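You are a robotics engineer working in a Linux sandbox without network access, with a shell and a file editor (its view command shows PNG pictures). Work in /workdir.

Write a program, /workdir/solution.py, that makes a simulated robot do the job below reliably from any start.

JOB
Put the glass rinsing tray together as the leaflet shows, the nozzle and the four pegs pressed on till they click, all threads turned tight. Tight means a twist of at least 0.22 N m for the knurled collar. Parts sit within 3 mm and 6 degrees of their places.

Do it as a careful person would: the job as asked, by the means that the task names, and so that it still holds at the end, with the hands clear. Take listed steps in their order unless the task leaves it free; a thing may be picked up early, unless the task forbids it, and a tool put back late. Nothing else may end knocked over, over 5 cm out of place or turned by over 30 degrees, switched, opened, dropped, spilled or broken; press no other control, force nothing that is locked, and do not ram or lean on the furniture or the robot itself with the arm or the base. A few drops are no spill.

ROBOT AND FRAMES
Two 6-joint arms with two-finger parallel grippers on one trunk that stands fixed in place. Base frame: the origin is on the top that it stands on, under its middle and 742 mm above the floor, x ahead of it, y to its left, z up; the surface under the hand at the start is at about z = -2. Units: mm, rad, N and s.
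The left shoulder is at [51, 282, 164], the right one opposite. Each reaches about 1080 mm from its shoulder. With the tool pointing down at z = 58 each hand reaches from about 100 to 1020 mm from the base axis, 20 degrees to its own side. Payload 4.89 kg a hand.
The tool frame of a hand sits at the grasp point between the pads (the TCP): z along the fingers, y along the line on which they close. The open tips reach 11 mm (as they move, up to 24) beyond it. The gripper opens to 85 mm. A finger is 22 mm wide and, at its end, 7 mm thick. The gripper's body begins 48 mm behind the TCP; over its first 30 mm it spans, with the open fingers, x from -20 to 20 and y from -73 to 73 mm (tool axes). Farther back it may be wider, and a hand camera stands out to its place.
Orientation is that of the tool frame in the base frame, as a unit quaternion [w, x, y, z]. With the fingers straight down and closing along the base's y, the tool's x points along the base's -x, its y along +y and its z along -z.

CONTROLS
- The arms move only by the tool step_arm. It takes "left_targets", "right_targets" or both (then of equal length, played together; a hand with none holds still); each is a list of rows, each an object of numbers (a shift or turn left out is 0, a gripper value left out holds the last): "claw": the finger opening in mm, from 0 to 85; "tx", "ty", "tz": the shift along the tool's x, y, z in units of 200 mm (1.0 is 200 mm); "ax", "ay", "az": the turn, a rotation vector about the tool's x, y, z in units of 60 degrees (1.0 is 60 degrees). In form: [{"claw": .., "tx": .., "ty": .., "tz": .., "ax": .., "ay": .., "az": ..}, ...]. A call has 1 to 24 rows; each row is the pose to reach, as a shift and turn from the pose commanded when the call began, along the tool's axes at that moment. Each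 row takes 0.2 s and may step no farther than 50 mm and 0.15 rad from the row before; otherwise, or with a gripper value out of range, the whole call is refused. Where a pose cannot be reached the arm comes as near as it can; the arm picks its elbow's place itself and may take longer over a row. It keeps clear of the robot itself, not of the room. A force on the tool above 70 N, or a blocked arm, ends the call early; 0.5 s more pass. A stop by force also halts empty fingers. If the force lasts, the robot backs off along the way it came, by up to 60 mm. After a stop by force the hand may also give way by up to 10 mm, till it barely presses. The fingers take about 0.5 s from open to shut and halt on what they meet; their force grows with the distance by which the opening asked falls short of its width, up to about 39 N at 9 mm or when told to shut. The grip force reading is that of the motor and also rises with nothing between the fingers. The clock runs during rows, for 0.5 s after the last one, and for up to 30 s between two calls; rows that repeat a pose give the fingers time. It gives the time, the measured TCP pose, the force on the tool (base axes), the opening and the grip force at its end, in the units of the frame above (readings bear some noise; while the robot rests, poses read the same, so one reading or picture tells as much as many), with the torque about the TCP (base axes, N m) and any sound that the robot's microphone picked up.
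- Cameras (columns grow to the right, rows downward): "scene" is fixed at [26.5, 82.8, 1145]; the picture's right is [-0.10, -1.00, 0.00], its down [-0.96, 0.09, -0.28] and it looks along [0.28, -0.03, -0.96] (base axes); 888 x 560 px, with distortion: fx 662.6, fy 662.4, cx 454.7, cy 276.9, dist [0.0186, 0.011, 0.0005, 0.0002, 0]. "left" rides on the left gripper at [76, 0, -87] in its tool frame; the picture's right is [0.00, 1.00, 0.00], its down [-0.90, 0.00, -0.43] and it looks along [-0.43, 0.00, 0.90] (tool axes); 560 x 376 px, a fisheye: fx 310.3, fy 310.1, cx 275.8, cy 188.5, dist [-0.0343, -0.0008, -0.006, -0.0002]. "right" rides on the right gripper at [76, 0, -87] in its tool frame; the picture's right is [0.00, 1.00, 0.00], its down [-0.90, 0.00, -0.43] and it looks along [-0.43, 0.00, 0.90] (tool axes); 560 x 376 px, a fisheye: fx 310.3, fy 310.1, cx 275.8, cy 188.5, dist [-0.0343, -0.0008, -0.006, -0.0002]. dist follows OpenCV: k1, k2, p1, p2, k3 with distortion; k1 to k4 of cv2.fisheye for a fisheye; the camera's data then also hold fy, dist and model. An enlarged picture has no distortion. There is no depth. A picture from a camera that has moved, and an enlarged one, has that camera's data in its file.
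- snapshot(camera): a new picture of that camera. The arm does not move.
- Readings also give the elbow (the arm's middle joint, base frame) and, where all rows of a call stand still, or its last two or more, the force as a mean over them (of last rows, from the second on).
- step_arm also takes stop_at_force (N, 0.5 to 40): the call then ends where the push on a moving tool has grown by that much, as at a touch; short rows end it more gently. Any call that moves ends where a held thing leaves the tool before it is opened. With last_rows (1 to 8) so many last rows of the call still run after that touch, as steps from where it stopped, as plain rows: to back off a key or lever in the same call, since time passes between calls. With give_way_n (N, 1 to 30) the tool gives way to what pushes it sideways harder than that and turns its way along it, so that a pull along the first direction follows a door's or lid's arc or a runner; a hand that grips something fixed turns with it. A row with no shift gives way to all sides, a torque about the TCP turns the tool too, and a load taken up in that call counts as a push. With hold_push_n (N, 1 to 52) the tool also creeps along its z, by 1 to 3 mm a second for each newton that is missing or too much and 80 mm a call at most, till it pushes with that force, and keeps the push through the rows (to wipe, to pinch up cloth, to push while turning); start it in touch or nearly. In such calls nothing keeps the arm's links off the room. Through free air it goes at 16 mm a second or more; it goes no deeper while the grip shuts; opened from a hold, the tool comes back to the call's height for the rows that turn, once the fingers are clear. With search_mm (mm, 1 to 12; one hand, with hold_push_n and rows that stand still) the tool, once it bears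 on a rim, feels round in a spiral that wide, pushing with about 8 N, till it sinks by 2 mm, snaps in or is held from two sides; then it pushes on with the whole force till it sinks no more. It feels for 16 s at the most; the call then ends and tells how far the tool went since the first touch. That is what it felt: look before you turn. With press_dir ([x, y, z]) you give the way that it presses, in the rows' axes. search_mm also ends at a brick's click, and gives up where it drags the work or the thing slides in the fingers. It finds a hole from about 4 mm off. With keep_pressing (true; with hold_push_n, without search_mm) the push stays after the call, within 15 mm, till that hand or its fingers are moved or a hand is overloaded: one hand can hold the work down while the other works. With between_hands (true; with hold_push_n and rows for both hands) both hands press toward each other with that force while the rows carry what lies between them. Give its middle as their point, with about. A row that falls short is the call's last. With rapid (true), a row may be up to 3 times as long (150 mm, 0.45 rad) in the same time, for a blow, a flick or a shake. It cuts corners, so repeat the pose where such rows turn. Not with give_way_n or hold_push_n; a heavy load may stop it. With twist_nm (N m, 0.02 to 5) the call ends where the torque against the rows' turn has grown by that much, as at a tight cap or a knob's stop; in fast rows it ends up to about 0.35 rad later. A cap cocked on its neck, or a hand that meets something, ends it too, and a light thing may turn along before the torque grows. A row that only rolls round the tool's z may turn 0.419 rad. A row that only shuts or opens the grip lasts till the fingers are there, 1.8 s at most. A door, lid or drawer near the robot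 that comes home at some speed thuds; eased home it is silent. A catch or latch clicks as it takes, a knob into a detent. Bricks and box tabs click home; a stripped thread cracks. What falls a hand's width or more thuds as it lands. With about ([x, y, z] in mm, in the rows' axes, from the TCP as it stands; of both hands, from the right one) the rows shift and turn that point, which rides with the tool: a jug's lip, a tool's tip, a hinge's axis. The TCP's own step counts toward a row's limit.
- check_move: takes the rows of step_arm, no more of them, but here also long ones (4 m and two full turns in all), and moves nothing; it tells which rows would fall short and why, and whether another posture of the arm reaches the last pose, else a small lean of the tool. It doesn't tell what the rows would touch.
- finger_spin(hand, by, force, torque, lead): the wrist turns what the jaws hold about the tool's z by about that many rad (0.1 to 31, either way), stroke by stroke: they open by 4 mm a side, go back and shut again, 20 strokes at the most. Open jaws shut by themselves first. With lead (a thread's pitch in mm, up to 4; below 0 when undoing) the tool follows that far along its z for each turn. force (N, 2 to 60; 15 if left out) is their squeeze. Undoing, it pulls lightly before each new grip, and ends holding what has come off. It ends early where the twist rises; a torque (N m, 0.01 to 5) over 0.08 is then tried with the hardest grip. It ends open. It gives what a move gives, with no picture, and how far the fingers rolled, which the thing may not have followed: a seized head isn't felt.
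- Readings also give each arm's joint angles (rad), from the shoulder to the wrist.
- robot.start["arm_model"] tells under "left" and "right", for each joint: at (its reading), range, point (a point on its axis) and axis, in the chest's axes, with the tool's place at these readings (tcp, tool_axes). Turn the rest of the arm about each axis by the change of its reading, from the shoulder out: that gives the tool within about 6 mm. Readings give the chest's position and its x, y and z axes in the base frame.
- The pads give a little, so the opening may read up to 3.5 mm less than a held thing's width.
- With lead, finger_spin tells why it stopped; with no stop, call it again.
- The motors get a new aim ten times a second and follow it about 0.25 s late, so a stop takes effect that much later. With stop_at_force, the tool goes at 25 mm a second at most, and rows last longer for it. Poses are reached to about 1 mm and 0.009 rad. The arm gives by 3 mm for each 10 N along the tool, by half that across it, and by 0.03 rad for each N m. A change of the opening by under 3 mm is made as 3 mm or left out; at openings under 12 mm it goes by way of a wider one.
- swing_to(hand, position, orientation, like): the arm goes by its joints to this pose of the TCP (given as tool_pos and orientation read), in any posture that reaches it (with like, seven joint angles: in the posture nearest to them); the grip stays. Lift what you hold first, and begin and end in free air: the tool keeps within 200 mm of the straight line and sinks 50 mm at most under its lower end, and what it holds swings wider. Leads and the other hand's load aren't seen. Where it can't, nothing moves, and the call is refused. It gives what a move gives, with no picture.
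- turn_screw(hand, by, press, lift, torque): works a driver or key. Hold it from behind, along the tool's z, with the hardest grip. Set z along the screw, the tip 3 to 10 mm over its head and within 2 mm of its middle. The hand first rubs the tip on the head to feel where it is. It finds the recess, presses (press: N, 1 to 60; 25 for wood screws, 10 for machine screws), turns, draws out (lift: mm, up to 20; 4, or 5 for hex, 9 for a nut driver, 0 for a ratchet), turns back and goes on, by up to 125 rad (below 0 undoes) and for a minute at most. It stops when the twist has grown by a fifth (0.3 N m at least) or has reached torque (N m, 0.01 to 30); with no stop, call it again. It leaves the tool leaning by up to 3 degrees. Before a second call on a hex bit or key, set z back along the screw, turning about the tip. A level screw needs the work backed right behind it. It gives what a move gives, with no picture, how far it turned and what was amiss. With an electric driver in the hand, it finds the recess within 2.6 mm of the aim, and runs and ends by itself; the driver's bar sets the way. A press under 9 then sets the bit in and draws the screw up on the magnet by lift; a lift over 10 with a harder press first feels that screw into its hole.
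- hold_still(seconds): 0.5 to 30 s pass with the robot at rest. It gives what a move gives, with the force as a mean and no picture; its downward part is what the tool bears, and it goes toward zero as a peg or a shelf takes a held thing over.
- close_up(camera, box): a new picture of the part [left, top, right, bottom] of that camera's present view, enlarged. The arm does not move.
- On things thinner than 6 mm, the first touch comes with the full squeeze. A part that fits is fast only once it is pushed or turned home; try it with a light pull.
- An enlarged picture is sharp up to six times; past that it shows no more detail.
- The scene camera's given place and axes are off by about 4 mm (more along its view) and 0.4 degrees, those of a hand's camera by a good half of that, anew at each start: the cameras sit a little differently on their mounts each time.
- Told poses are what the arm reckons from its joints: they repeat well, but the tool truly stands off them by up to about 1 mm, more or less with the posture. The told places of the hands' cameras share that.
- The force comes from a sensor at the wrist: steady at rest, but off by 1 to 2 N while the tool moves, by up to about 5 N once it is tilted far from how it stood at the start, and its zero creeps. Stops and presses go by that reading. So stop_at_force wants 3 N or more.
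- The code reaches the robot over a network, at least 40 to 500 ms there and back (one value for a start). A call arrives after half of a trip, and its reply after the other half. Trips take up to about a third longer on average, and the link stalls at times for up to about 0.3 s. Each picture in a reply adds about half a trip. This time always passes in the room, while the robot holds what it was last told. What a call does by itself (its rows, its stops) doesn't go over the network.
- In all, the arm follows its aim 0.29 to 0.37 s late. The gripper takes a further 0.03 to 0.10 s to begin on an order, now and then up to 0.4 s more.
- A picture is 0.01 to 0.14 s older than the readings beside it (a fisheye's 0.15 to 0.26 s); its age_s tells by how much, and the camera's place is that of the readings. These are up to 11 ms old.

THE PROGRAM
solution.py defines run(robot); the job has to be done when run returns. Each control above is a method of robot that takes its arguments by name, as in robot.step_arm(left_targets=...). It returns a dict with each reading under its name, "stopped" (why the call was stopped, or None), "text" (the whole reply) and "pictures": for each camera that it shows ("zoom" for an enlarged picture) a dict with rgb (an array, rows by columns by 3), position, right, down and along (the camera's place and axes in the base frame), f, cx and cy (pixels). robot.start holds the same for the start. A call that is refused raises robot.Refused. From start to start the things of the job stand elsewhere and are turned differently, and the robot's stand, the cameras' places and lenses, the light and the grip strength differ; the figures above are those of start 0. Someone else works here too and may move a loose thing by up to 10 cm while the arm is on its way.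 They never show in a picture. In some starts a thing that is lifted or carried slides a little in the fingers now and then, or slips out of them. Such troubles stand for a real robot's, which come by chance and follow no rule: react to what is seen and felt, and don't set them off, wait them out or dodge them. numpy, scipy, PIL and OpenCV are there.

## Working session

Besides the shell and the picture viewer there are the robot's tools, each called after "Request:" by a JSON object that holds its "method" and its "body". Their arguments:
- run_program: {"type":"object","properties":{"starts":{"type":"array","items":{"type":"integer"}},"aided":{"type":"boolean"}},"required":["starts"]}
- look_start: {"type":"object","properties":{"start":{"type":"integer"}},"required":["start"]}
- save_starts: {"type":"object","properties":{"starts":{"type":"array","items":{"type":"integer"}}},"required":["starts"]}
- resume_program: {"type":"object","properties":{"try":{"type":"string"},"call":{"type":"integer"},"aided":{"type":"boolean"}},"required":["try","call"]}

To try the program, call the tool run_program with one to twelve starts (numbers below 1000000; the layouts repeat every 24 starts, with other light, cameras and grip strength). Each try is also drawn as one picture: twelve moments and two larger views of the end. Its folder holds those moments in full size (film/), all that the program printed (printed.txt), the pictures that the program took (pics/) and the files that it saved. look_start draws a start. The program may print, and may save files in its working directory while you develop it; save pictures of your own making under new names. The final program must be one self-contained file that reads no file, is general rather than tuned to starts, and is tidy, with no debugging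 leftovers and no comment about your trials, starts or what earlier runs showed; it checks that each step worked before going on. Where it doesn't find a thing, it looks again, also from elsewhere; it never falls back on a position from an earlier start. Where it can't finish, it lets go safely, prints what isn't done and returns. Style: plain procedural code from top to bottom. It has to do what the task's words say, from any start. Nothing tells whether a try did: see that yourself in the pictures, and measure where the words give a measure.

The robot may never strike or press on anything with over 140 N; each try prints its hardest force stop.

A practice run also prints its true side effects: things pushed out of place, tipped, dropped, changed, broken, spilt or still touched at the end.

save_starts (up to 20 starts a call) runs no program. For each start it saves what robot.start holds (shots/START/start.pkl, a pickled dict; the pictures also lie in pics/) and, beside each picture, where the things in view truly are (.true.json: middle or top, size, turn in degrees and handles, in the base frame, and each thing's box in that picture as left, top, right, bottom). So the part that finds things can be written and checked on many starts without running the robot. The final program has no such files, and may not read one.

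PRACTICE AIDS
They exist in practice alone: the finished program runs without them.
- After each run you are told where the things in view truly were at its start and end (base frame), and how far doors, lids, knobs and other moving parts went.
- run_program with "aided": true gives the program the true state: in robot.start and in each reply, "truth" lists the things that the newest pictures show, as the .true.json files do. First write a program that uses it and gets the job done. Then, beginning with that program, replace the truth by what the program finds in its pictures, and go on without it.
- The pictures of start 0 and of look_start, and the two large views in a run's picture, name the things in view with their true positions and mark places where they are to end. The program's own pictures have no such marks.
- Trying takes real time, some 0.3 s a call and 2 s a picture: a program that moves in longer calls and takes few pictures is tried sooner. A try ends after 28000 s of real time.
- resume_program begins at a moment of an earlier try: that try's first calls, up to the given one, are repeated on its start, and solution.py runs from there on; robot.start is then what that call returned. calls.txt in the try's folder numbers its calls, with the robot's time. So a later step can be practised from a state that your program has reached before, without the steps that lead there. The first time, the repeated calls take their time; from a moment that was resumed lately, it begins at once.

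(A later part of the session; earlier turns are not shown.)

Request:
{"method": "run_program", "body": {"starts": [78,79,80,84,85,86,90,91,92,93,94,95], "aided": true}}

```text
start 78: the program ran to its end; ended at 1824 s after 847 calls; force stops 0; side effects: none; picture: runs/024_start78/film.png
truly, at the start (base frame, mm): rinser pan middle [247.0, 82.0, 19.0], turned 173.0 degrees; drain strainer middle [441.0, 310.0, 2.0], turned -110.0 degrees; valve stem middle [411.0, -189.0, 34.0], turned -96.0 degrees; red seal middle [167.0, -322.0, -4.0], turned -32.0 degrees; black rinser star middle [84.0, -146.0, -1.0], turned -54.0 degrees; drip grid middle [311.0, 263.0, 15.0], turned -81.0 degrees; drip grid middle [339.0, 536.0, 15.0], turned 168.0 degrees; knurled collar middle [596.0, -166.0, 4.0], turned -141.0 degrees; spray nozzle middle [498.0, 493.0, 2.0], turned 45.0 degrees; blue glass peg middle [426.0, -283.0, 2.0], turned -128.0 degrees; blue glass peg middle [445.0, -61.0, 2.0], turned 165.0 degrees; blue glass peg middle [281.0, -115.0, 2.0], turned -80.0 degrees; blue glass peg middle [328.0, -369.0, 2.0], turned -91.0 degrees; leaflet middle [610.0, 178.0, 125.0], turned -99.0 degrees; stem holder middle [411.0, -189.0, 3.0], turned -96.0 degrees
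truly, at the end (base frame, mm): rinser pan middle [246.0, 80.0, 19.0], turned 174.0 degrees; drain strainer middle [261.0, 78.0, 14.0], turned 43.0 degrees; valve stem middle [150.0, 90.0, 40.0], turned -38.0 degrees; black rinser star middle [150.0, 90.0, 58.0], turned -65.0 degrees; drip grid middle [353.0, 69.0, 27.0], turned 174.0 degrees; drip grid middle [261.0, 78.0, 27.0], turned -6.0 degrees; knurled collar middle [150.0, 90.0, 28.0], turned -93.0 degrees; spray nozzle middle [150.0, 90.0, 76.0], turned -31.0 degrees; blue glass peg middle [358.0, 117.0, 68.0], turned 169.0 degrees; blue glass peg middle [348.0, 21.0, 68.0], turned 129.0 degrees; blue glass peg middle [266.0, 126.0, 68.0], turned 171.0 degrees; blue glass peg middle [256.0, 31.0, 68.0], turned 145.0 degrees
At the strainer: the arm stopped on its way: stopped in row 11 (left hand): the held thing left the tool; the commanded pose is now the measured one
At the nozzle: the nozzle is no longer where it was
The tray is put together.

start 79: the program ran to its end; ended at 1278 s after 724 calls; force stops 0; side effects: none; picture: runs/024_start79/film.png
truly, at the start (base frame, mm): rinser pan middle [241.0, -7.0, 24.0], turned -109.0 degrees; drain strainer middle [440.0, 249.0, 7.0], turned 48.0 degrees; valve stem middle [424.0, -383.0, 39.0], turned -83.0 degrees; red seal middle [475.0, -206.0, 1.0], turned -70.0 degrees; black rinser star middle [312.0, -283.0, 3.0], turned -55.0 degrees; drip grid middle [241.0, 258.0, 19.0], turned -100.0 degrees; drip grid middle [258.0, 432.0, 19.0], turned -10.0 degrees; knurled collar middle [418.0, -101.0, 9.0], turned 151.0 degrees; spray nozzle middle [367.0, 273.0, 7.0], turned -83.0 degrees; blue glass peg middle [105.0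, -269.0, 6.0], turned -9.0 degrees; blue glass peg middle [473.0, -301.0, 6.0], turned 139.0 degrees; blue glass peg middle [29.0, -244.0, 6.0], turned -179.0 degrees; blue glass peg middle [546.0, -399.0, 6.0], turned 169.0 degrees; leaflet middle [591.0, 41.0, 129.0], turned -92.0 degrees; stem holder middle [424.0, -383.0, 7.0], turned -83.0 degrees
truly, at the end (base frame, mm): rinser pan middle [240.0, -6.0, 24.0], turned -110.0 degrees; drain strainer middle [245.0, 9.0, 19.0], turned -1.0 degrees; valve stem middle [207.0, -96.0, 45.0], turned -37.0 degrees; red seal middle [207.0, -96.0, 35.0], turned -32.0 degrees; black rinser star middle [208.0, -96.0, 62.0], turned 11.0 degrees; drip grid middle [245.0, 9.0, 31.0], turned -110.0 degrees; drip grid middle [277.0, 96.0, 31.0], turned -110.0 degrees; knurled collar middle [208.0, -96.0, 33.0], turned 126.0 degrees; spray nozzle middle [208.0, -96.0, 80.0], turned -140.0 degrees; blue glass peg middle [290.0, -8.0, 72.0], turned -110.0 degrees; blue glass peg middle [200.0, 24.0, 72.0], turned -111.0 degrees; blue glass peg middle [322.0, 79.0, 72.0], turned -125.0 degrees; blue glass peg middle [232.0, 112.0, 72.0], turned -125.0 degrees
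At the seal: the seal has slipped
The tray is put together.

start 80: the program ran to its end; ended at 1130 s after 661 calls; force stops 0; side effects: none; picture: runs/024_start80/film.png
truly, at the start (base frame, mm): rinser pan middle [280.0, -64.0, 20.0], turned -2.0 degrees; drain strainer middle [577.0, 214.0, 3.0], turned 134.0 degrees; valve stem middle [295.0, -474.0, 35.0], turned -106.0 degrees; red seal middle [400.0, -544.0, -3.0], turned 20.0 degrees; black rinser star middle [244.0, -371.0, -1.0], turned 82.0 degrees; drip grid middle [355.0, 101.0, 15.0], turned -85.0 degrees; drip grid middle [234.0, 256.0, 15.0], turned -113.0 degrees; knurled collar middle [169.0, -537.0, 5.0], turned 87.0 degrees; spray nozzle middle [435.0, 211.0, 3.0], turned -84.0 degrees; blue glass peg middle [268.0, -258.0, 2.0], turned -126.0 degrees; blue glass peg middle [178.0, -200.0, 2.0], turned 143.0 degrees; blue glass peg middle [259.0, -571.0, 2.0], turned -26.0 degrees; blue glass peg middle [408.0, -333.0, 2.0], turned -76.0 degrees; leaflet middle [603.0, -93.0, 125.0], turned -93.0 degrees
truly, at the end (base frame, mm): rinser pan middle [280.0, -64.0, 20.0], turned -2.0 degrees; drain strainer middle [266.0, -64.0, 15.0], turned 101.0 degrees; valve stem middle [376.0, -68.0, 41.0], turned -32.0 degrees; red seal middle [376.0, -68.0, 31.0], turned 86.0 degrees; black rinser star middle [377.0, -68.0, 58.0], turned 179.0 degrees; drip grid middle [172.0, -60.0, 27.0], turned 178.0 degrees; drip grid middle [266.0, -64.0, 27.0], turned 178.0 degrees; knurled collar middle [376.0, -68.0, 28.0], turned 140.0 degrees; spray nozzle middle [377.0, -68.0, 76.0], turned -115.0 degrees; blue glass peg middle [263.0, -112.0, 68.0], turned -137.0 degrees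; blue glass peg middle [174.0, -12.0, 68.0], turned -33.0 degrees; blue glass peg middle [170.0, -108.0, 68.0], turned -17.0 degrees; blue glass peg middle [268.0, -16.0, 68.0], turned -48.0 degrees
The tray is put together.

start 84: the program ran to its end; ended at 1316 s after 736 calls; force stops 0; side effects: none; picture: runs/024_start84/film.png
truly, at the start (base frame, mm): rinser pan middle [257.0, 64.0, 21.0], turned -161.0 degrees; drain strainer middle [262.0, 247.0, 4.0], turned -62.0 degrees; valve stem middle [398.0, -384.0, 36.0], turned -79.0 degrees; red seal middle [428.0, -187.0, -2.0], turned -73.0 degrees; black rinser star middle [136.0, -271.0, 1.0], turned 55.0 degrees; drip grid middle [499.0, 342.0, 17.0], turned -69.0 degrees; drip grid middle [197.0, 431.0, 17.0], turned -173.0 degrees; knurled collar middle [557.0, -333.0, 6.0], turned 89.0 degrees; spray nozzle middle [301.0, 359.0, 4.0], turned -130.0 degrees; blue glass peg middle [303.0, -221.0, 4.0], turned 141.0 degrees; blue glass peg middle [334.0, -119.0, 4.0], turned -93.0 degrees; blue glass peg middle [319.0, -377.0, 4.0], turned -17.0 degrees; blue glass peg middle [469.0, -338.0, 4.0], turned 150.0 degrees; leaflet middle [567.0, 22.0, 126.0], turned -82.0 degrees; stem holder middle [398.0, -384.0, 5.0], turned -79.0 degrees
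truly, at the end (base frame, mm): rinser pan middle [256.0, 62.0, 21.0], turned -161.0 degrees; drain strainer middle [270.0, 68.0, 16.0], turned -87.0 degrees; valve stem middle [166.0, 30.0, 42.0], turned 5.0 degrees; red seal middle [166.0, 31.0, 32.0], turned -27.0 degrees; black rinser star middle [166.0, 30.0, 60.0], turned 17.0 degrees; drip grid middle [359.0, 98.0, 29.0], turned -160.0 degrees; drip grid middle [269.0, 68.0, 29.0], turned 20.0 degrees; knurled collar middle [166.0, 30.0, 30.0], turned 148.0 degrees; spray nozzle middle [166.0, 30.0, 78.0], turned -130.0 degrees; blue glass peg middle [342.0, 144.0, 70.0], turned -176.0 degrees; blue glass peg middle [374.0, 53.0, 70.0], turned 146.0 degrees; blue glass peg middle [286.0, 22.0, 69.0], turned 139.0 degrees; blue glass peg middle [254.0, 113.0, 69.0], turned -173.0 degrees
The tray is put together.

start 85: the program ran to its end; ended at 1247 s after 733 calls; force stops 0; side effects: none; picture: runs/024_start85/film.png
truly, at the start (base frame, mm): rinser pan middle [159.0, 187.0, 25.0], turned 1.0 degrees; drain strainer middle [510.0, 338.0, 8.0], turned -14.0 degrees; valve stem middle [422.0, -338.0, 40.0], turned -114.0 degrees; red seal middle [131.0, -25.0, 2.0], turned -150.0 degrees; black rinser star middle [181.0, -257.0, 4.0], turned -41.0 degrees; drip grid middle [417.0, 159.0, 20.0], turned -13.0 degrees; drip grid middle [326.0, 435.0, 20.0], turned 82.0 degrees; knurled collar middle [620.0, -283.0, 10.0], turned 146.0 degrees; spray nozzle middle [526.0, 279.0, 8.0], turned -24.0 degrees; blue glass peg middle [389.0, -388.0, 7.0], turned -179.0 degrees; blue glass peg middle [331.0, -299.0, 7.0], turned 140.0 degrees; blue glass peg middle [461.0, -216.0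, 7.0], turned -7.0 degrees; blue glass peg middle [531.0, -104.0, 8.0], turned 97.0 degrees; leaflet middle [644.0, 39.0, 130.0], turned -83.0 degrees; stem holder middle [422.0, -338.0, 8.0], turned -114.0 degrees
truly, at the end (base frame, mm): rinser pan middle [159.0, 187.0, 25.0], turned 1.0 degrees; drain strainer middle [144.0, 186.0, 20.0], turned -58.0 degrees; valve stem middle [255.0, 188.0, 46.0], turned -90.0 degrees; red seal middle [254.0, 188.0, 36.0], turned -153.0 degrees; black rinser star middle [254.0, 188.0, 63.0], turned 4.0 degrees; drip grid middle [50.0, 186.0, 32.0], turned -179.0 degrees; drip grid middle [143.0, 187.0, 32.0], turned 1.0 degrees; knurled collar middle [255.0, 188.0, 33.0], turned -163.0 degrees; spray nozzle middle [255.0, 188.0, 81.0], turned -14.0 degrees; blue glass peg middle [35.0, 226.0, 78.0], turned 87.0 degrees; blue glass peg middle [51.0, 137.0, 73.0], turned -136.0 degrees; blue glass peg middle [144.0, 138.0, 73.0], turned -164.0 degrees; blue glass peg middle [143.0, 235.0, 73.0], turned -178.0 degrees
At the peg: the arm stopped on its way: stopped in row 9 (left hand): the arm was blocked (upper arm on something outside); the commanded pose is now the measured one
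The tray is put together.

start 86: the program ran to its end; ended at 1348 s after 806 calls; force stops 0; side effects: none; picture: runs/024_start86/film.png
truly, at the start (base frame, mm): rinser pan middle [290.0, -98.0, 23.0], turned -87.0 degrees; drain strainer middle [454.0, -33.0, 6.0], turned 90.0 degrees; valve stem middle [401.0, -425.0, 38.0], turned -111.0 degrees; red seal middle [462.0, -163.0, 0.0], turned 84.0 degrees; black rinser star middle [190.0, -504.0, 2.0], turned -169.0 degrees; drip grid middle [230.0, 159.0, 18.0], turned -65.0 degrees; drip grid middle [295.0, 335.0, 18.0], turned -72.0 degrees; knurled collar middle [283.0, -321.0, 8.0], turned -109.0 degrees; spray nozzle middle [449.0, -94.0, 6.0], turned -42.0 degrees; blue glass peg middle [512.0, -390.0, 5.0], turned -137.0 degrees; blue glass peg middle [361.0, -308.0, 5.0], turned -161.0 degrees; blue glass peg middle [380.0, -543.0, 5.0], turned -104.0 degrees; blue glass peg middle [432.0, -255.0, 5.0], turned -121.0 degrees; leaflet middle [604.0, -67.0, 128.0], turned -84.0 degrees; stem holder middle [401.0, -425.0, 6.0], turned -111.0 degrees
truly, at the end (base frame, mm): rinser pan middle [290.0, -98.0, 23.0], turned -87.0 degrees; drain strainer middle [289.0, -83.0, 18.0], turned 64.0 degrees; valve stem middle [295.0, -194.0, 44.0], turned -72.0 degrees; red seal middle [295.0, -194.0, 34.0], turned 88.0 degrees; black rinser star middle [295.0, -194.0, 61.0], turned -86.0 degrees; drip grid middle [288.0, -84.0, 30.0], turned -87.0 degrees; drip grid middle [284.0, 10.0, 30.0], turned -87.0 degrees; knurled collar middle [295.0, -194.0, 31.0], turned -108.0 degrees; spray nozzle middle [295.0, -194.0, 79.0], turned -45.0 degrees; blue glass peg middle [236.0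, 7.0, 71.0], turned -72.0 degrees; blue glass peg middle [331.0, 12.0, 71.0], turned -131.0 degrees; blue glass peg middle [336.0, -80.0, 71.0], turned -46.0 degrees; blue glass peg middle [240.0, -86.0, 71.0], turned -73.0 degrees
At the star: the star has slipped
At the peg: the peg has slipped
The tray is put together.

start 90: the program ran to its end; ended at 1254 s after 707 calls; force stops 0; side effects: none; picture: runs/024_start90/film.png
truly, at the start (base frame, mm): rinser pan middle [258.0, 149.0, 18.0], turned 78.0 degrees; drain strainer middle [426.0, 281.0, 1.0], turned 124.0 degrees; valve stem middle [397.0, -227.0, 33.0], turned -112.0 degrees; red seal middle [581.0, -106.0, -5.0], turned -148.0 degrees; black rinser star middle [176.0, -153.0, -3.0], turned -175.0 degrees; drip grid middle [493.0, 522.0, 13.0], turned -174.0 degrees; drip grid middle [270.0, 582.0, 13.0], turned 80.0 degrees; knurled collar middle [450.0, -26.0, 3.0], turned -180.0 degrees; spray nozzle middle [362.0, 394.0, 1.0], turned 74.0 degrees; blue glass peg middle [498.0, -271.0, 0.0], turned 176.0 degrees; blue glass peg middle [349.0, -143.0, 0.0], turned 167.0 degrees; blue glass peg middle [428.0, -145.0, 0.0], turned -105.0 degrees; blue glass peg middle [233.0, -254.0, 0.0], turned -104.0 degrees; leaflet middle [585.0, 188.0, 123.0], turned -85.0 degrees; stem holder middle [397.0, -227.0, 1.0], turned -112.0 degrees
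truly, at the end (base frame, mm): rinser pan middle [257.0, 149.0, 18.0], turned 78.0 degrees; drain strainer middle [255.0, 134.0, 13.0], turned 98.0 degrees; black rinser star middle [277.0, 243.0, 56.0], turned -163.0 degrees; drip grid middle [236.0, 42.0, 25.0], turned 79.0 degrees; drip grid middle [254.0, 134.0, 25.0], turned 79.0 degrees; knurled collar middle [277.0, 243.0, 26.0], turned -166.0 degrees; spray nozzle middle [277.0, 243.0, 74.0], turned 44.0 degrees; blue glass peg middle [301.0, 125.0, 66.0], turned -116.0 degrees; blue glass peg middle [283.0, 33.0, 66.0], turned 64.0 degrees; blue glass peg middle [189.0, 53.0, 66.0], turned -101.0 degrees; blue glass peg middle [207.0, 144.0, 66.0], turned 78.0 degrees
The tray is put together.

start 91: the program ran to its end; ended at 1386 s after 692 calls; force stops 0; side effects: none; picture: runs/024_start91/film.png
truly, at the start (base frame, mm): rinser pan middle [276.0, -39.0, 25.0], turned -95.0 degrees; drain strainer middle [429.0, -12.0, 8.0], turned -168.0 degrees; valve stem middle [423.0, -486.0, 40.0], turned -91.0 degrees; red seal middle [449.0, -377.0, 2.0], turned 160.0 degrees; black rinser star middle [197.0, -279.0, 4.0], turned -95.0 degrees; drip grid middle [187.0, 227.0, 20.0], turned -102.0 degrees; drip grid middle [386.0, 306.0, 20.0], turned -30.0 degrees; knurled collar middle [420.0, -226.0, 10.0], turned 105.0 degrees; spray nozzle middle [524.0, 283.0, 8.0], turned 57.0 degrees; blue glass peg middle [217.0, -450.0, 7.0], turned 46.0 degrees; blue glass peg middle [437.0, -110.0, 7.0], turned -29.0 degrees; blue glass peg middle [250.0, -582.0, 7.0], turned -81.0 degrees; blue glass peg middle [367.0, -330.0, 7.0], turned -144.0 degrees; leaflet middle [642.0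, -97.0, 130.0], turned -94.0 degrees; stem holder middle [423.0, -486.0, 8.0], turned -91.0 degrees
truly, at the end (base frame, mm): rinser pan middle [275.0, -39.0, 25.0], turned -95.0 degrees; drain strainer middle [277.0, -24.0, 20.0], turned 172.0 degrees; valve stem middle [267.0, -135.0, 46.0], turned -36.0 degrees; red seal middle [267.0, -136.0, 36.0], turned -162.0 degrees; black rinser star middle [267.0, -135.0, 63.0], turned -95.0 degrees; drip grid middle [276.0, -24.0, 32.0], turned -95.0 degrees; drip grid middle [284.0, 69.0, 32.0], turned -95.0 degrees; knurled collar middle [267.0, -135.0, 34.0], turned 96.0 degrees; spray nozzle middle [266.0, -135.0, 81.0], turned -1.0 degrees; blue glass peg middle [236.0, 72.0, 74.0], turned 139.0 degrees; blue glass peg middle [229.0, -20.0, 73.0], turned -94.0 degrees; blue glass peg middle [323.0, -28.0, 73.0], turned -112.0 degrees; blue glass peg middle [332.0, 64.0, 73.0], turned -141.0 degrees
The tray is put together.

start 92: the program ran to its end; ended at 1291 s after 776 calls; force stops 0; side effects: none; picture: runs/024_start92/film.png
truly, at the start (base frame, mm): rinser pan middle [168.0, -65.0, 27.0], turned -87.0 degrees; drain strainer middle [309.0, 32.0, 10.0], turned -171.0 degrees; valve stem middle [361.0, -323.0, 42.0], turned -85.0 degrees; red seal middle [285.0, -295.0, 4.0], turned 95.0 degrees; black rinser star middle [470.0, -228.0, 7.0], turned -84.0 degrees; drip grid middle [81.0, 191.0, 23.0], turned 68.0 degrees; drip grid middle [312.0, 461.0, 23.0], turned 99.0 degrees; knurled collar middle [484.0, -402.0, 12.0], turned -65.0 degrees; spray nozzle middle [202.0, 204.0, 10.0], turned 12.0 degrees; blue glass peg middle [340.0, -76.0, 10.0], turned 22.0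 degrees; blue glass peg middle [210.0, -486.0, 10.0], turned -162.0 degrees; blue glass peg middle [112.0, -308.0, 10.0], turned 178.0 degrees; blue glass peg middle [248.0, -368.0, 10.0], turned 160.0 degrees; leaflet middle [508.0, 88.0, 132.0], turned -84.0 degrees; stem holder middle [361.0, -323.0, 11.0], turned -85.0 degrees
truly, at the end (base frame, mm): rinser pan middle [167.0, -66.0, 27.0], turned -88.0 degrees; drain strainer middle [167.0, -51.0, 22.0], turned 177.0 degrees; valve stem middle [171.0, -162.0, 48.0], turned -43.0 degrees; red seal middle [171.0, -163.0, 38.0], turned 132.0 degrees; black rinser star middle [170.0, -162.0, 65.0], turned -26.0 degrees; drip grid middle [167.0, -51.0, 35.0], turned -88.0 degrees; drip grid middle [163.0, 43.0, 35.0], turned 92.0 degrees; knurled collar middle [171.0, -162.0, 36.0], turned -16.0 degrees; spray nozzle middle [170.0, -161.0, 84.0], turned -8.0 degrees; blue glass peg middle [115.0, 40.0, 76.0], turned -89.0 degrees; blue glass peg middle [119.0, -53.0, 75.0], turned 108.0 degrees; blue glass peg middle [214.0, -50.0, 75.0], turned -89.0 degrees; blue glass peg middle [211.0, 44.0, 75.0], turned -104.0 degrees
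At the peg: the peg has slipped
The tray is put together.

start 93: the program ran to its end; ended at 1299 s after 742 calls; force stops 0; side effects: none; picture: runs/024_start93/film.png
truly, at the start (base frame, mm): rinser pan middle [257.0, 42.0, 26.0], turned -86.0 degrees; drain strainer middle [343.0, 435.0, 9.0], turned 96.0 degrees; valve stem middle [390.0, -333.0, 41.0], turned -106.0 degrees; red seal middle [304.0, -202.0, 3.0], turned 86.0 degrees; black rinser star middle [166.0, -245.0, 5.0], turned 55.0 degrees; drip grid middle [345.0, 321.0, 21.0], turned -85.0 degrees; drip grid middle [199.0, 353.0, 21.0], turned -178.0 degrees; knurled collar middle [512.0, -227.0, 11.0], turned 62.0 degrees; spray nozzle middle [456.0, 243.0, 9.0], turned -128.0 degrees; blue glass peg middle [331.0, -428.0, 8.0], turned -128.0 degrees; blue glass peg middle [190.0, -360.0, 8.0], turned 137.0 degrees; blue glass peg middle [425.0, -34.0, 8.0], turned -7.0 degrees; blue glass peg middle [450.0, -128.0, 8.0], turned 116.0 degrees; leaflet middle [608.0, 61.0, 131.0], turned -89.0 degrees; stem holder middle [390.0, -333.0, 9.0], turned -106.0 degrees
truly, at the end (base frame, mm): rinser pan middle [256.0, 42.0, 26.0], turned -86.0 degrees; drain strainer middle [255.0, 57.0, 21.0], turned 15.0 degrees; valve stem middle [263.0, -54.0, 47.0], turned -57.0 degrees; red seal middle [263.0, -53.0, 37.0], turned 78.0 degrees; black rinser star middle [263.0, -54.0, 64.0], turned 34.0 degrees; drip grid middle [249.0, 150.0, 33.0], turned -86.0 degrees; drip grid middle [255.0, 57.0, 33.0], turned -86.0 degrees; knurled collar middle [263.0, -54.0, 34.0], turned 108.0 degrees; spray nozzle middle [263.0, -54.0, 82.0], turned -173.0 degrees; blue glass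 peg middle [207.0, 54.0, 74.0], turned 154.0 degrees; blue glass peg middle [303.0, 60.0, 74.0], turned -130.0 degrees; blue glass peg middle [200.0, 146.0, 74.0], turned -100.0 degrees; blue glass peg middle [296.0, 153.0, 74.0], turned -131.0 degrees
The tray is put together.

start 94: the program ran to its end; ended at 937 s after 473 calls; force stops 0; side effects: none; picture: runs/024_start94/film.png
truly, at the start (base frame, mm): rinser pan middle [258.0, 8.0, 21.0], turned -65.0 degrees; drain strainer middle [389.0, 289.0, 4.0], turned 79.0 degrees; valve stem middle [341.0, -351.0, 36.0], turned -126.0 degrees; red seal middle [547.0, -241.0, -2.0], turned 25.0 degrees; black rinser star middle [319.0, -236.0, 1.0], turned -88.0 degrees; drip grid middle [226.0, 275.0, 17.0], turned -67.0 degrees; drip grid middle [460.0, 436.0, 17.0], turned 12.0 degrees; knurled collar middle [204.0, -404.0, 6.0], turned 90.0 degrees; spray nozzle middle [441.0, 190.0, 4.0], turned 161.0 degrees; blue glass peg middle [233.0, -212.0, 4.0], turned 166.0 degrees; blue glass peg middle [412.0, -450.0, 4.0], turned 113.0 degrees; blue glass peg middle [446.0, -240.0, 4.0], turned -61.0 degrees; blue glass peg middle [563.0, -319.0, 4.0], turned 77.0 degrees; leaflet middle [604.0, 30.0, 126.0], turned -86.0 degrees; stem holder middle [341.0, -351.0, 5.0], turned -126.0 degrees
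truly, at the end (base frame, mm): rinser pan middle [257.0, 7.0, 21.0], turned -65.0 degrees; drain strainer middle [251.0, 20.0, 16.0], turned 29.0 degrees; valve stem middle [297.0, -80.0, 42.0], turned -66.0 degrees; red seal middle [297.0, -80.0, 32.0], turned 34.0 degrees; black rinser star middle [297.0, -80.0, 60.0], turned -66.0 degrees; drip grid middle [226.0, 275.0, 17.0], turned -67.0 degrees; drip grid middle [460.0, 436.0, 17.0], turned 12.0 degrees; knurled collar middle [298.0, -80.0, 30.0], turned 96.0 degrees; spray nozzle middle [454.0, 84.0, 3.0], turned -71.0 degrees; blue glass peg middle [233.0, -212.0, 4.0], turned 166.0 degrees; blue glass peg middle [412.0, -450.0, 4.0], turned 113.0 degrees; blue glass peg middle [446.0, -240.0, 4.0], turned -61.0 degrees; blue glass peg middle [563.0, -319.0, 4.0], turned 77.0 degrees
At the nozzle: the arm stopped on its way: stopped in row 6 (left hand): the held thing left the tool; the commanded pose is now the measured one
At the nozzle: the arm stopped on its way: stopped in row 10 (right hand): the held thing left the tool; the commanded pose is now the measured one
At the nozzle: the nozzle is no longer where it was
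At the nozzle: the nozzle is no longer where it was
At the nozzle: the nozzle is no longer where it was
At the nozzle: the nozzle is no longer where it was
Not done: nozzle, grid, grid, peg, peg, peg, peg

start 95: the program ran to its end; ended at 1434 s after 776 calls; force stops 0; side effects: none; picture: runs/024_start95/film.png
truly, at the start (base frame, mm): rinser pan middle [272.0, -93.0, 21.0], turned -88.0 degrees; drain strainer middle [147.0, -39.0, 4.0], turned 157.0 degrees; valve stem middle [357.0, -487.0, 36.0], turned -71.0 degrees; red seal middle [432.0, -198.0, -2.0], turned -165.0 degrees; black rinser star middle [350.0, -357.0, 1.0], turned -158.0 degrees; drip grid middle [309.0, 146.0, 17.0], turned -89.0 degrees; drip grid middle [324.0, 306.0, 17.0], turned -80.0 degrees; knurled collar middle [525.0, -503.0, 6.0], turned 42.0 degrees; spray nozzle middle [166.0, 119.0, 4.0], turned 44.0 degrees; blue glass peg middle [390.0, -50.0, 4.0], turned 105.0 degrees; blue glass peg middle [446.0, -542.0, 4.0], turned -154.0 degrees; blue glass peg middle [132.0, -549.0, 4.0], turned 157.0 degrees; blue glass peg middle [584.0, -382.0, 4.0], turned 35.0 degrees; leaflet middle [587.0, -108.0, 127.0], turned -93.0 degrees; stem holder middle [357.0, -487.0, 5.0], turned -71.0 degrees
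truly, at the end (base frame, mm): rinser pan middle [271.0, -93.0, 21.0], turned -89.0 degrees; drain strainer middle [271.0, -78.0, 16.0], turned -112.0 degrees; valve stem middle [273.0, -190.0, 42.0], turned -14.0 degrees; red seal middle [274.0, -190.0, 32.0], turned -165.0 degrees; black rinser star middle [273.0, -190.0, 60.0], turned -149.0 degrees; drip grid middle [270.0, 14.0, 29.0], turned -88.0 degrees; drip grid middle [272.0, -78.0, 29.0], turned -89.0 degrees; knurled collar middle [274.0, -189.0, 30.0], turned 86.0 degrees; spray nozzle middle [273.0, -189.0, 78.0], turned 2.0 degrees; blue glass peg middle [317.0, 16.0, 69.0], turned -119.0 degrees; blue glass peg middle [221.0, 13.0, 70.0], turned 137.0 degrees; blue glass peg middle [319.0, -78.0, 70.0], turned -103.0 degrees; blue glass peg middle [223.0, -80.0, 70.0], turned -76.0 degrees
The tray is put together.
```

```bash
cd /workdir && ls && ls runs | tail -15 && wc -l src/*.py && cat dev/lg.sh dev/g.sh
```

```text
dev
pics
runs
shots
solution.py
src
start0
v
023_start87
023_start88
023_start89
024_start78
024_start79
024_start80
024_start84
024_start85
024_start86
024_start90
024_start91
024_start92
024_start93
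024_start94
024_start95
   63 src/05_debug.py
  191 src/10_shapes.py
  155 src/20_vision.py
  170 src/30_arm.py
  196 src/40_move.py
  143 src/45_find.py
  183 src/48_survey.py
   39 src/50_calibrate.py
  145 src/60_plan.py
  285 src/70_handle.py
   34 src/80_setup.py
  138 src/90_run.py
 1742 total
#!/bin/bash
# lg.sh run [from] [to] [all]
awk -v a=${2:-0} -v b=${3:-99999} '{n=substr($1,2)+0; if(n>=a&&n<=b)print}' /workdir/runs/$1/log.txt | { if [ -z "$4" ]; then grep -v '    \. '; else cat; fi; } | grep -v '=====' | sed -E "s/ ax\[-?0.0, -?0.0, 1.0\]//; s/, / /g; s/step_arm //; s/ +/ /g; s/ [0-9]+s\]/]/; s/the force on the tool changed by.*/touch/; s/; the commanded pose is now the measured one//; s/\{'stop_at_force': ([0-9]+)\}/g\1/" | { if [ -z "$T" ]; then sed -E 's/ T \[[^]]*\]//'; else cat; fi; } | sed -E "s/np.float64//g; s/np.(True|False)_/\1/g; s/False/F/g; s/True/T/g; s/[()]//g" | cut -c1-${W:-200}
#!/bin/bash
# g.sh runprefix pattern : grep logs
for d in /workdir/runs/$1*/; do grep -E "$2" $d/log.txt | sed -E 's/ ax\[-?0.0, -?0.0, 1.0\]//; s/, / /g; s/step_arm //; s/ +/ /g; s/ [0-9]+s\]/]/' | { if [ -n "$P" ]; then sed -E 's/ \[[^]]*\]( ax\[[^]]*\])? yaw-?[0-9.]+//'; else cat; fi; } | sed -E "s/np.float64//g; s/np.(True|False)_/\1/g; s/False/F/g; s/True/T/g; s/[()]//g" | cut -c1-${W:-200} | sed "s/^/$(basename $d | sed 's/.*start//') /"; done
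```

```bash
cd /workdir && cat src/90_run.py src/70_handle.py
```

```text
# ---------------------------------------------------------------- the job

# The parts in the leaflet's order, each with its seat in the pan.
STEPS = ([('stem', BOSS_X, 0, 12), ('strainer', DRAIN_X, 0, 12), ('seal', BOSS_X, 0, 34), ('collar', BOSS_X, 0, 23),
          ('star', BOSS_X, 0, 58.5), ('nozzle', BOSS_X, 0, 72.7)]
         + [('grid', x, 0, 12) for x in GRID_X] + [('peg', x, y, 40) for x, y in POSTS])


def plan_step(job, kind, spot):
    """Picks a part, first one that has fallen into the pan, and the way to bring it to the seat or to lay it down better."""
    pan = first(job, 'pan')['pose']
    loose = [thing for thing in job['things'] if thing['kind'] == kind and thing['base'] != 'pan']
    in_pan = [thing for thing in loose if np.all(np.abs(to_local(pan, middle_of(kind, thing['pose']))[:2]) < (160, 80))]
    places = [compose(pan, upright(*spot, yaw)) for yaw in YAWS[::{'grid': 12, 'star': 4}.get(kind, 1)]]
    for things in filter(None, (in_pan[:1], loose)):
        plan = min((plan_transfer(job, thing, places) for thing in things), key=lambda plan: plan['cost'])
        toppled = TILTS[kind][0] == 0 and not is_upright(things[0]['pose'])
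        if toppled or plan['cost'] > (7 + job['failures'] if kind == 'peg' else 30) or plan['width'] != GRIPS[kind][0][0]:
            detour = plan_detour(job, things)
            if np.isfinite(detour['cost']):
                return detour
        if np.isfinite(plan['cost']):
            return dict(plan, seat=compose(invert(pan), plan['place']))
    lose(job, loose[0], loose[0]['pose'][0])
    raise RuntimeError('no hand can bring the %s' % kind)


def sits_at(job, thing, spot):
    """Whether a part that is not yet fast is on this seat."""
    if thing['base'] == 'pan':
        return length(thing['seat'][0] - spot) < 10
    position, axes = compose(invert(first(job, 'pan')['pose']), thing['pose'])
    return length((position - spot)[:2]) < 4 and position[2] < FITS[thing['kind']][2] + 2 and axes[2, 2] > 0.98


def bring(job, kind, spot):
    """Finds a part of this kind and sets it on the seat, unless one is there; gives the part."""
    pan = first(job, 'pan')
    for _ in range(8):
        if missing(job):
            search(job, job['lost_at'])
        for thing in job['things']:
            if thing['kind'] == kind and sits_at(job, thing, spot):
                thing.update(base='pan', seat=upright(*spot, heading(thing['pose'][1][:, 0] @ pan['pose'][1])))
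                set_pose(job, pan, pan['pose'])
                return thing
        plan = plan_step(job, kind, spot)
        hand, thing = plan['hand'], plan['thing']
        make_room(job, hand, plan['other'])
        set_opening(job, hand, WIDE_OPEN)
        if check_from_above(job, hand, pan) and check_from_above(job, hand, stand_of(job, thing)):
            take(job, plan)
            if plan['seat'] is not None:
                insert(job, thing, plan['seat'])
                return thing
            put_down(job, thing, plan['place'])
    raise RuntimeError('the %s could not be taken' % kind)


def inspect(job, thing):
    """Makes sure by eye that a part which was only set in has stayed on its seat."""
    kind, pan = thing['kind'], first(job, 'pan')
    hand = min(SIDE, key=lambda hand: length(tool_pose(job, hand)[0] - thing['pose'][0]))
    set_opening(job, hand, WIDE_OPEN)
    for variety in (0, 6, 6):
        check_from_above(job, hand, pan, variety)
        view = look(job, hand, middle_of(kind, thing['pose']), SHAPES[kind]['size'] + 30)
        if confirm(job, [view], thing, spread_of(thing, 1)):
            if kind == 'grid':
                thing['seat'] = compose(invert(pan['pose']), thing['pose'])
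            return
    lose(job, thing, thing['pose'][0])
    raise RuntimeError('the %s is not seen on its seat' % kind)


def build_in(job, kind, spot):
    thing = bring(job, kind, spot)
    if kind == 'collar':
        tighten(job, thing)
    elif kind in ('seal', 'nozzle', 'peg'):
        press_home(job, thing)
    else:
        inspect(job, thing)
    thing['fast'], job['clicked'] = True, False
    log_error(job, 'BUILT', kind, compose(first(job, 'pan')['pose'], upright(*spot)))  #D
    log_state(job, 'built ' + kind)  #D


def recover(job):
    """After something went wrong: lifts both hands clear, and lays down what they still hold."""
    for hand in SIDE:
        thing, pose = carried_by(job, hand), tool_pose(job, hand)
        if thing and not is_gripping(job, hand):
            lose(job, thing, pose[0])
        elif not thing and is_gripping(job, hand):
            set_opening(job, hand, min(opening_of(job, hand) + 14, WIDE_OPEN))
        if pose[0][2] < job['table'] + 150:
            move(job, hand, shifted(pose, 60 * Z), step=5, stop_at_force=20)
    for hand in SIDE:
        thing = carried_by(job, hand)
        if thing:
            lay_aside(job, thing)


def clear_hands(job):
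    recover(job)
    for hand in sorted(SIDE, key=lambda hand: tool_pose(job, hand)[0][2]):
        park(job, hand)


def run(robot):
    job = new_job(robot)
    job = load_job(robot) or job  #D
    steps = list(STEPS)
    steps = steps[sum(t['base'] == 'pan' and t['fast'] for t in job['things']):_LAST_STEP]  #D
    while steps and job['failures'] < 8:
        kind, *spot = steps[0]
        try:
            if job['failures']:
                recover(job)
            if not job['known']:
                get_to_know(job)
            build_in(job, kind, spot)
            steps, job['failures'] = steps[1:], 0
        except (RuntimeError, robot.Refused) as trouble:
            print('At the %s: %s' % (kind, trouble))
            log('TROUBLE', kind, trouble)  #D
            log_state(job, 'trouble')  #D
            job['failures'] += 1
            if job['failures'] > _MOST_FAILURES: break  #D
    print('Not done: ' + ', '.join(step[0] for step in steps) if steps else 'The tray is put together.')
    for finish in (clear_hands,) if steps else (straighten, clear_hands):
        try:
            finish(job)
        except (RuntimeError, robot.Refused) as trouble:
            print('While finishing: %s' % trouble)


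# ---------------------------------------------------------------- taking a part and setting it down

SQUEEZE, SOFT_SQUEEZE = 12.0, 4.0


def spread_of(thing, shift):
    """How unsure a resting thing's pose is, if it may be off by about this shift."""
    spin = 0.6 * shift / SHAPES[thing['kind']]['size']
    turnable = thing['kind'] in ('pan', 'holder', 'grid') or not is_upright(thing['pose'])
    return shift, shift, 0.5 * (thing['kind'] == 'pan'), 0, 0, turnable * spin


def stand_of(job, thing):
    return first(job, 'holder') if thing['base'] == 'holder' else thing


def check_from_above(job, hand, thing, variety=0.0):
    """Tells whether a thing is still where it was. If not, it counts as missing; the pan is found again at once."""
    middle = middle_of(thing['kind'], thing['pose'])
    views = look_from_above(job, hand, middle, 130, variety)
    if not views or confirm(job, views, thing, spread_of(thing, 3)):
        return True
    if thing['kind'] != 'pan':
        lose(job, thing, middle)
    elif not confirm(job, look_from_above(job, hand, middle, 170, 6) or views, thing, spread_of(thing, 45), spread_of(thing, 4)):
        raise RuntimeError('the pan is not where it was')
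    return False


def held_pose(job, thing):
    return compose(tool_pose(job, thing['hand']), thing['hold'])


def is_gripping(job, hand):
    return job['now'][hand + '_finger_force'] > 1 and opening_of(job, hand) > 2


def check_grip(job, thing):
    hand, kind = thing['hand'], thing['kind']
    if not is_gripping(job, hand) or kind != 'seal' and abs(opening_of(job, hand) - thing['width']) > 2.8:
        raise RuntimeError('the %s has slipped' % kind)


def take(job, plan):
    """Goes to the part, aims by a last close look, grips it and lifts it."""
    hand, thing, width = plan['hand'], plan['thing'], plan['width']
    kind, stand = thing['kind'], stand_of(job, thing)
    set_opening(job, hand, plan['opening'])
    travel_to(job, hand, backed_off(compose(thing['pose'], plan['grasp']), APPROACH))
    view = look(job, hand, middle_of(kind, thing['pose']), SHAPES[kind]['size'] + 30)
    if not confirm(job, [view], stand, spread_of(stand, 2)):
        raise RuntimeError('the %s is no longer where it was' % kind)
    goal = compose(thing['pose'], plan['grasp'])
    move(job, hand, backed_off(goal, APPROACH - 10))
    if not move(job, hand, goal, step=5, stop_at_force=8) and length(tool_pose(job, hand)[0] - goal[0]) > 2.5:
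        raise RuntimeError('the fingers met something on their way to the %s' % kind)
    set_opening(job, hand, max(width - (SOFT_SQUEEZE if kind == 'seal' else SQUEEZE), 0))
    position, axes = compose(invert(tool_pose(job, hand)), thing['pose'])
    thing.update(hand=hand, width=width, hold=(position * [1, 0, 1], axes))
    arm_drop(job, thing)  #D
    move(job, hand, shifted(tool_pose(job, hand), 50 * Z), step=12)
    check_grip(job, thing)


def measure_hold(job, thing):
    """Looks how the part sits in the fingers, and notes it if it has slid."""
    kind, tool = thing['kind'], tool_pose(job, thing['hand'])
    view = look(job, thing['hand'], middle_of(kind, held_pose(job, thing)), SHAPES[kind]['size'] + 25)
    pads = upright(*tool[0], heading(tool[1][:, 1]) - np.pi / 2)
    back = invert(pads)
    view.update(pose=compose(back, view['pose']), screens=[(compose(back, pose), blocks) for pose, blocks in view['screens']])
    pose = compose(back, held_pose(job, thing))
    best = fit([view], kind, pose, (0.3, 0.3, 0.1, 0.005, 0.005, 0.003))[1]
    log_error(job, 'held', kind, held_pose(job, thing), best)  #D
    for across, down, spin in ((0.2, 4, 0.02), (3, 5, 0.1)):
        slid, share = fit([view], kind, pose, (across, 0.3, down, 0.005, spin, 0.005))
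        if share > max(best + 0.12, 0.45):
            best, thing['hold'] = share, compose(invert(tool), compose(pads, slid))
            log_error(job, 'slid', kind, held_pose(job, thing), share, slid[0] - pose[0], np.degrees(turn_of(slid[1] @ pose[1].T)))  #D
    if best < 0.36 and job['failures'] < 3:
        raise RuntimeError('the %s has slid too far in the fingers' % kind)


def lower(job, thing, place, rise):
    """Lowers the carried part toward the place, from that far above it, until it bears."""
    hand, goal = thing['hand'], compose(place, invert(thing['hold']))
    move(job, hand, shifted(goal, Z * (rise + 12)))
    follow(job, hand, [shifted(goal, Z * up) for up in np.arange(rise + 10, -8, -2.0)], stop_at_force=5)


def let_go(job, thing):
    hand = thing['hand']
    thing.update(pose=held_pose(job, thing), hand=None)
    set_opening(job, hand, released(thing['width']))
    move(job, hand, shifted(tool_pose(job, hand), Z * RISE), step=15)


def put_down(job, thing, place):
    """Lays the carried part on the table under the place; it may settle or roll, so it has to be found anew."""
    goal = tool_at(place, invert(thing['hold']))
    travel_to(job, thing['hand'], shifted(goal, 45 * Z))
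    lower(job, thing, shifted(compose(goal, thing['hold']), -LOFT * Z), 35)
    set_opening(job, thing['hand'], min(thing['width'] + 2, WIDE_OPEN))
    call(job, 'hold_still', seconds=1.5)
    let_go(job, thing)
    lose(job, thing, middle_of(thing['kind'], place))


def lay_aside(job, thing):
    hand, grasp = thing['hand'], invert(thing['hold'])
    for tilt in sorted(TILTS[thing['kind']], key=lambda tilt: abs(tilt - tilt_of(thing['pose']))):
        places = handy_places(job, thing, tilt) + [shifted(thing['pose'], LOFT * Z)]
        costs = effort(hand, [tool_at(place, grasp) for place in places], released(thing['width']), obstacles_of(job),
                       joints_of(job, OTHER[hand]), RISE)
        if np.isfinite(costs.min()):
            break
    ranks = np.arange(len(places)) / 40 + job['failures'] * RANDOM.random(len(places))
    put_down(job, thing, places[np.argmin(costs + ranks)])


# ---------------------------------------------------------------- building a part in

# The heights in the pan of a part's foot where it meets its hole or pin, and between which it rests before it is fastened.
FITS = {'stem': (34, 9.5, 23), 'strainer': (18, 9.5, 15), 'seal': (85, 25, 70), 'collar': (85, 20, 33),
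        'star': (85, 55.5, 62.5), 'nozzle': (85, 70, 83.9), 'grid': (55, 9.5, 15), 'peg': (55, 37, 48.3)}
HARDEST_PUSH = 52.0
TIGHT = 0.33


def height_in_pan(job, point):
    return to_local(first(job, 'pan')['pose'], point)[2]


def aim_at_seat(job, hand, seat):
    """Corrects the pan's pose by a close look; tells whether the pan is there."""
    pan = first(job, 'pan')
    return confirm(job, [look(job, hand, to_base(pan['pose'], np.r_[seat[0][:2], 45]), 120)], pan, spread_of(pan, 1))


def hover(job, hand, seat, goal, rise):
    """Brings the tool that far over the goal, a pose in the pan's frame, and makes sure of the pan's place."""
    pan = first(job, 'pan')
    travel_to(job, hand, shifted(compose(pan['pose'], goal), Z * rise))
    if not aim_at_seat(job, hand, seat):
        rest = joints_of(job, OTHER[hand])
        make_room(job, OTHER[hand])
        check_from_above(job, OTHER[hand], pan)
        make_room(job, hand, rest)
        travel_to(job, hand, shifted(compose(pan['pose'], goal), Z * rise))
        aim_at_seat(job, hand, seat)


def insert(job, thing, seat):
    """Sets the carried part on its seat, feeling for the way in if need be."""
    hand, kind, pan = thing['hand'], thing['kind'], first(job, 'pan')
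    entry, lowest, highest = FITS[kind]
    rise = entry - seat[0][2]
    for _ in range(3):
        hover(job, hand, seat, compose(seat, invert(thing['hold'])), rise + 25)
        check_grip(job, thing)
        if kind != 'seal':
            measure_hold(job, thing)
        lower(job, thing, compose(pan['pose'], seat), rise)
        log('lowered', kind, to_local(pan['pose'], held_pose(job, thing)[0]))  #D
        if height_in_pan(job, held_pose(job, thing)[0]) > highest - 1.3:
            check_grip(job, thing)
            call(job, 'step_arm', **{hand + '_targets': [{}] * 5}, hold_push_n=10, search_mm=4,
                 press_dir=(-tool_pose(job, hand)[1][2]).tolist())
            log('felt', kind, to_local(pan['pose'], held_pose(job, thing)[0]))  #D
        if lowest < height_in_pan(job, held_pose(job, thing)[0]) < highest:
            break
        move(job, hand, shifted(compose(compose(pan['pose'], seat), invert(thing['hold'])), Z * (rise + 25)), step=8)
    else:
        raise RuntimeError('the %s does not go on its seat' % kind)
    thing.update(base='pan', seat=seat)
    let_go(job, thing)
    set_pose(job, pan, pan['pose'])


def come_over(job, thing, tip, opening, sweep):
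    """Brings an empty hand over a built-in part, fingers down, where it can turn clockwise by as much of the sweep as may be.

    Gives the hand, its pose with the finger tips at that height in the pan, and the sweep that is free.
    """
    pan = first(job, 'pan')
    goals = [(np.r_[thing['seat'][0][:2], tip + tip_reach(opening)], hand_axes(-yaw, 0)) for yaw in YAWS]
    poses = [compose(pan['pose'], goal) for goal in goals]
    rise, obstacles, options = max(105 - tip, 30), obstacles_of(job, [thing, first(job, 'stem')]), []
    for hand in SIDE:
        free = np.min([clearance(hand, inverse(hand, [shifted(pose, Z * up) for pose in poses]), hand_balls(opening),
                                 obstacles, PARKS[0]) for up in (0, rise / 2, rise)], 0) > 3
        ways = length(inverse(hand, poses) - joints_of(job, hand)) + 2 * job['failures'] * RANDOM.random(len(poses))
        options += [(min(sweep, YAWS[np.roll(free, -i).argmin() - 1]), -ways[i], hand, i) for i in np.flatnonzero(free)]
    if not options:
        raise RuntimeError('no hand can get over the %s' % thing['kind'])
    sweep, _, hand, i = max(options)
    make_room(job, hand)
    set_opening(job, hand, opening)
    hover(job, hand, thing['seat'], goals[i], rise)
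    goal = compose(pan['pose'], goals[i])
    move(job, hand, shifted(goal, Z * (rise - 10)))
    return hand, goal, sweep


def lean_of(job, hand, thing):
    """How far aside the top of a part stands that sits loose on its pin."""
    kind, pose = thing['kind'], shifted(thing['pose'], 6 * Z)
    view = look(job, hand, middle_of(kind, pose), 60)
    leaning, share = fit([view], kind, pose, (2, 2, 0.2, 0.06, 0.06, 0), screens_of(job, thing))
    log_error(job, 'leaning', kind, leaning, share)  #D
    top = Z * SHAPES[kind]['height']
    return (to_base(leaning, top) - to_base(pose, top)) * [1, 1, 0] * (share > 0.35)


def press_home(job, thing):
    """Presses a part down with the finger tips: the seal on both sides of the stem, the others on their tops.

    The push grows step by step, and each step takes back what the arm has given sideways, so the part goes on straight.
    """
    kind = thing['kind']
    hand, goal, _ = come_over(job, thing, thing['seat'][0][2] + SHAPES[kind]['height'], 16.5 if kind == 'seal' else 0, 0)
    above, unloaded = tool_pose(job, hand), job['now'][hand + '_force'][2]
    aside = lean_of(job, hand, thing) if kind == 'peg' else np.zeros(3)
    move(job, hand, shifted(above, aside))
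    if move(job, hand, shifted(goal, aside - 6 * Z), step=2.5, stop_at_force=4):
        lose(job, thing, goal[0])
        raise RuntimeError('the %s is not on its seat' % kind)
    for _ in range(30):
        short, force = tool_pose(job, hand)[0][2] - goal[0][2], job['now'][hand + '_force'][2] - unloaded
        home = job['clicked'] or kind == 'seal' and short < 1.5
        if force > (22 if home else HARDEST_PUSH):
            break
        move(job, hand, shifted(goal, Z * (short - (2 if force < 30 else 1.2))))
    log('pressed', kind, force, tool_pose(job, hand)[0] - goal[0], job['clicked'], aside)  #D
    move(job, hand, shifted(above, 25 * Z), step=8)
    if short > (2.5 if home else 0.8):
        raise RuntimeError('the %s does not go home' % kind)


def twist(job, hand, angle, rows, **options):
    """Turns the hand about its fingers, clockwise above 0; tells whether something stopped it."""
    targets = [{'az': part * 3 / np.pi} for part in np.linspace(0, angle, rows + 1)[1:].tolist()]
    return bool(call(job, 'step_arm', **{hand + '_targets': targets}, **options)['stopped'])


def tighten(job, thing):
    """Screws the collar down stroke by stroke, bearing on it so that the pan stays put, until the twist is there."""
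    width = GRIPS['collar'][0][0]
    hand, start, sweep = come_over(job, thing, 36, width + 14, 1.6)
    move(job, hand, start, step=5, stop_at_force=8)
    untwisted = job['now'][hand + '_torque'][2]
    for _ in range(int(45 / sweep)):
        set_opening(job, hand, width - SQUEEZE)
        if twist(job, hand, sweep, 24, twist_nm=0.12):
            break
        set_opening(job, hand, width + 14)
        twist(job, hand, -sweep, 5)
        move(job, hand, start)
    log_state(job, 'snug')  #D
    for _ in range(15):
        twist(job, hand, 0.025, 3, hold_push_n=12)
        reached = job['now'][hand + '_torque'][2] - untwisted
        if reached > TIGHT:
            break
    log('tight', reached)  #D
    move(job, hand, shifted(tool_pose(job, hand), 3 * Z))
    set_opening(job, hand, width + 14)
    move(job, hand, shifted(tool_pose(job, hand), 75 * Z), step=15)
    if reached < TIGHT:
        raise RuntimeError('the collar did not get tight')


def straighten(job):
    """The stem has play in its socket: stands it upright by closing the fingers on the nozzle from two sides."""
    width = GRIPS['nozzle'][0][0]
    hand, goal, sweep = come_over(job, first(job, 'nozzle'), 77, width + 12, 1.6)
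    if move(job, hand, goal, step=5, stop_at_force=8):
        for angle in (0, sweep):
            twist(job, hand, angle, 5)
            set_opening(job, hand, width - 2)
            set_opening(job, hand, width + 12)
    move(job, hand, shifted(tool_pose(job, hand), 75 * Z), step=15)
    look(job, hand, goal[0], 200)  #D
```

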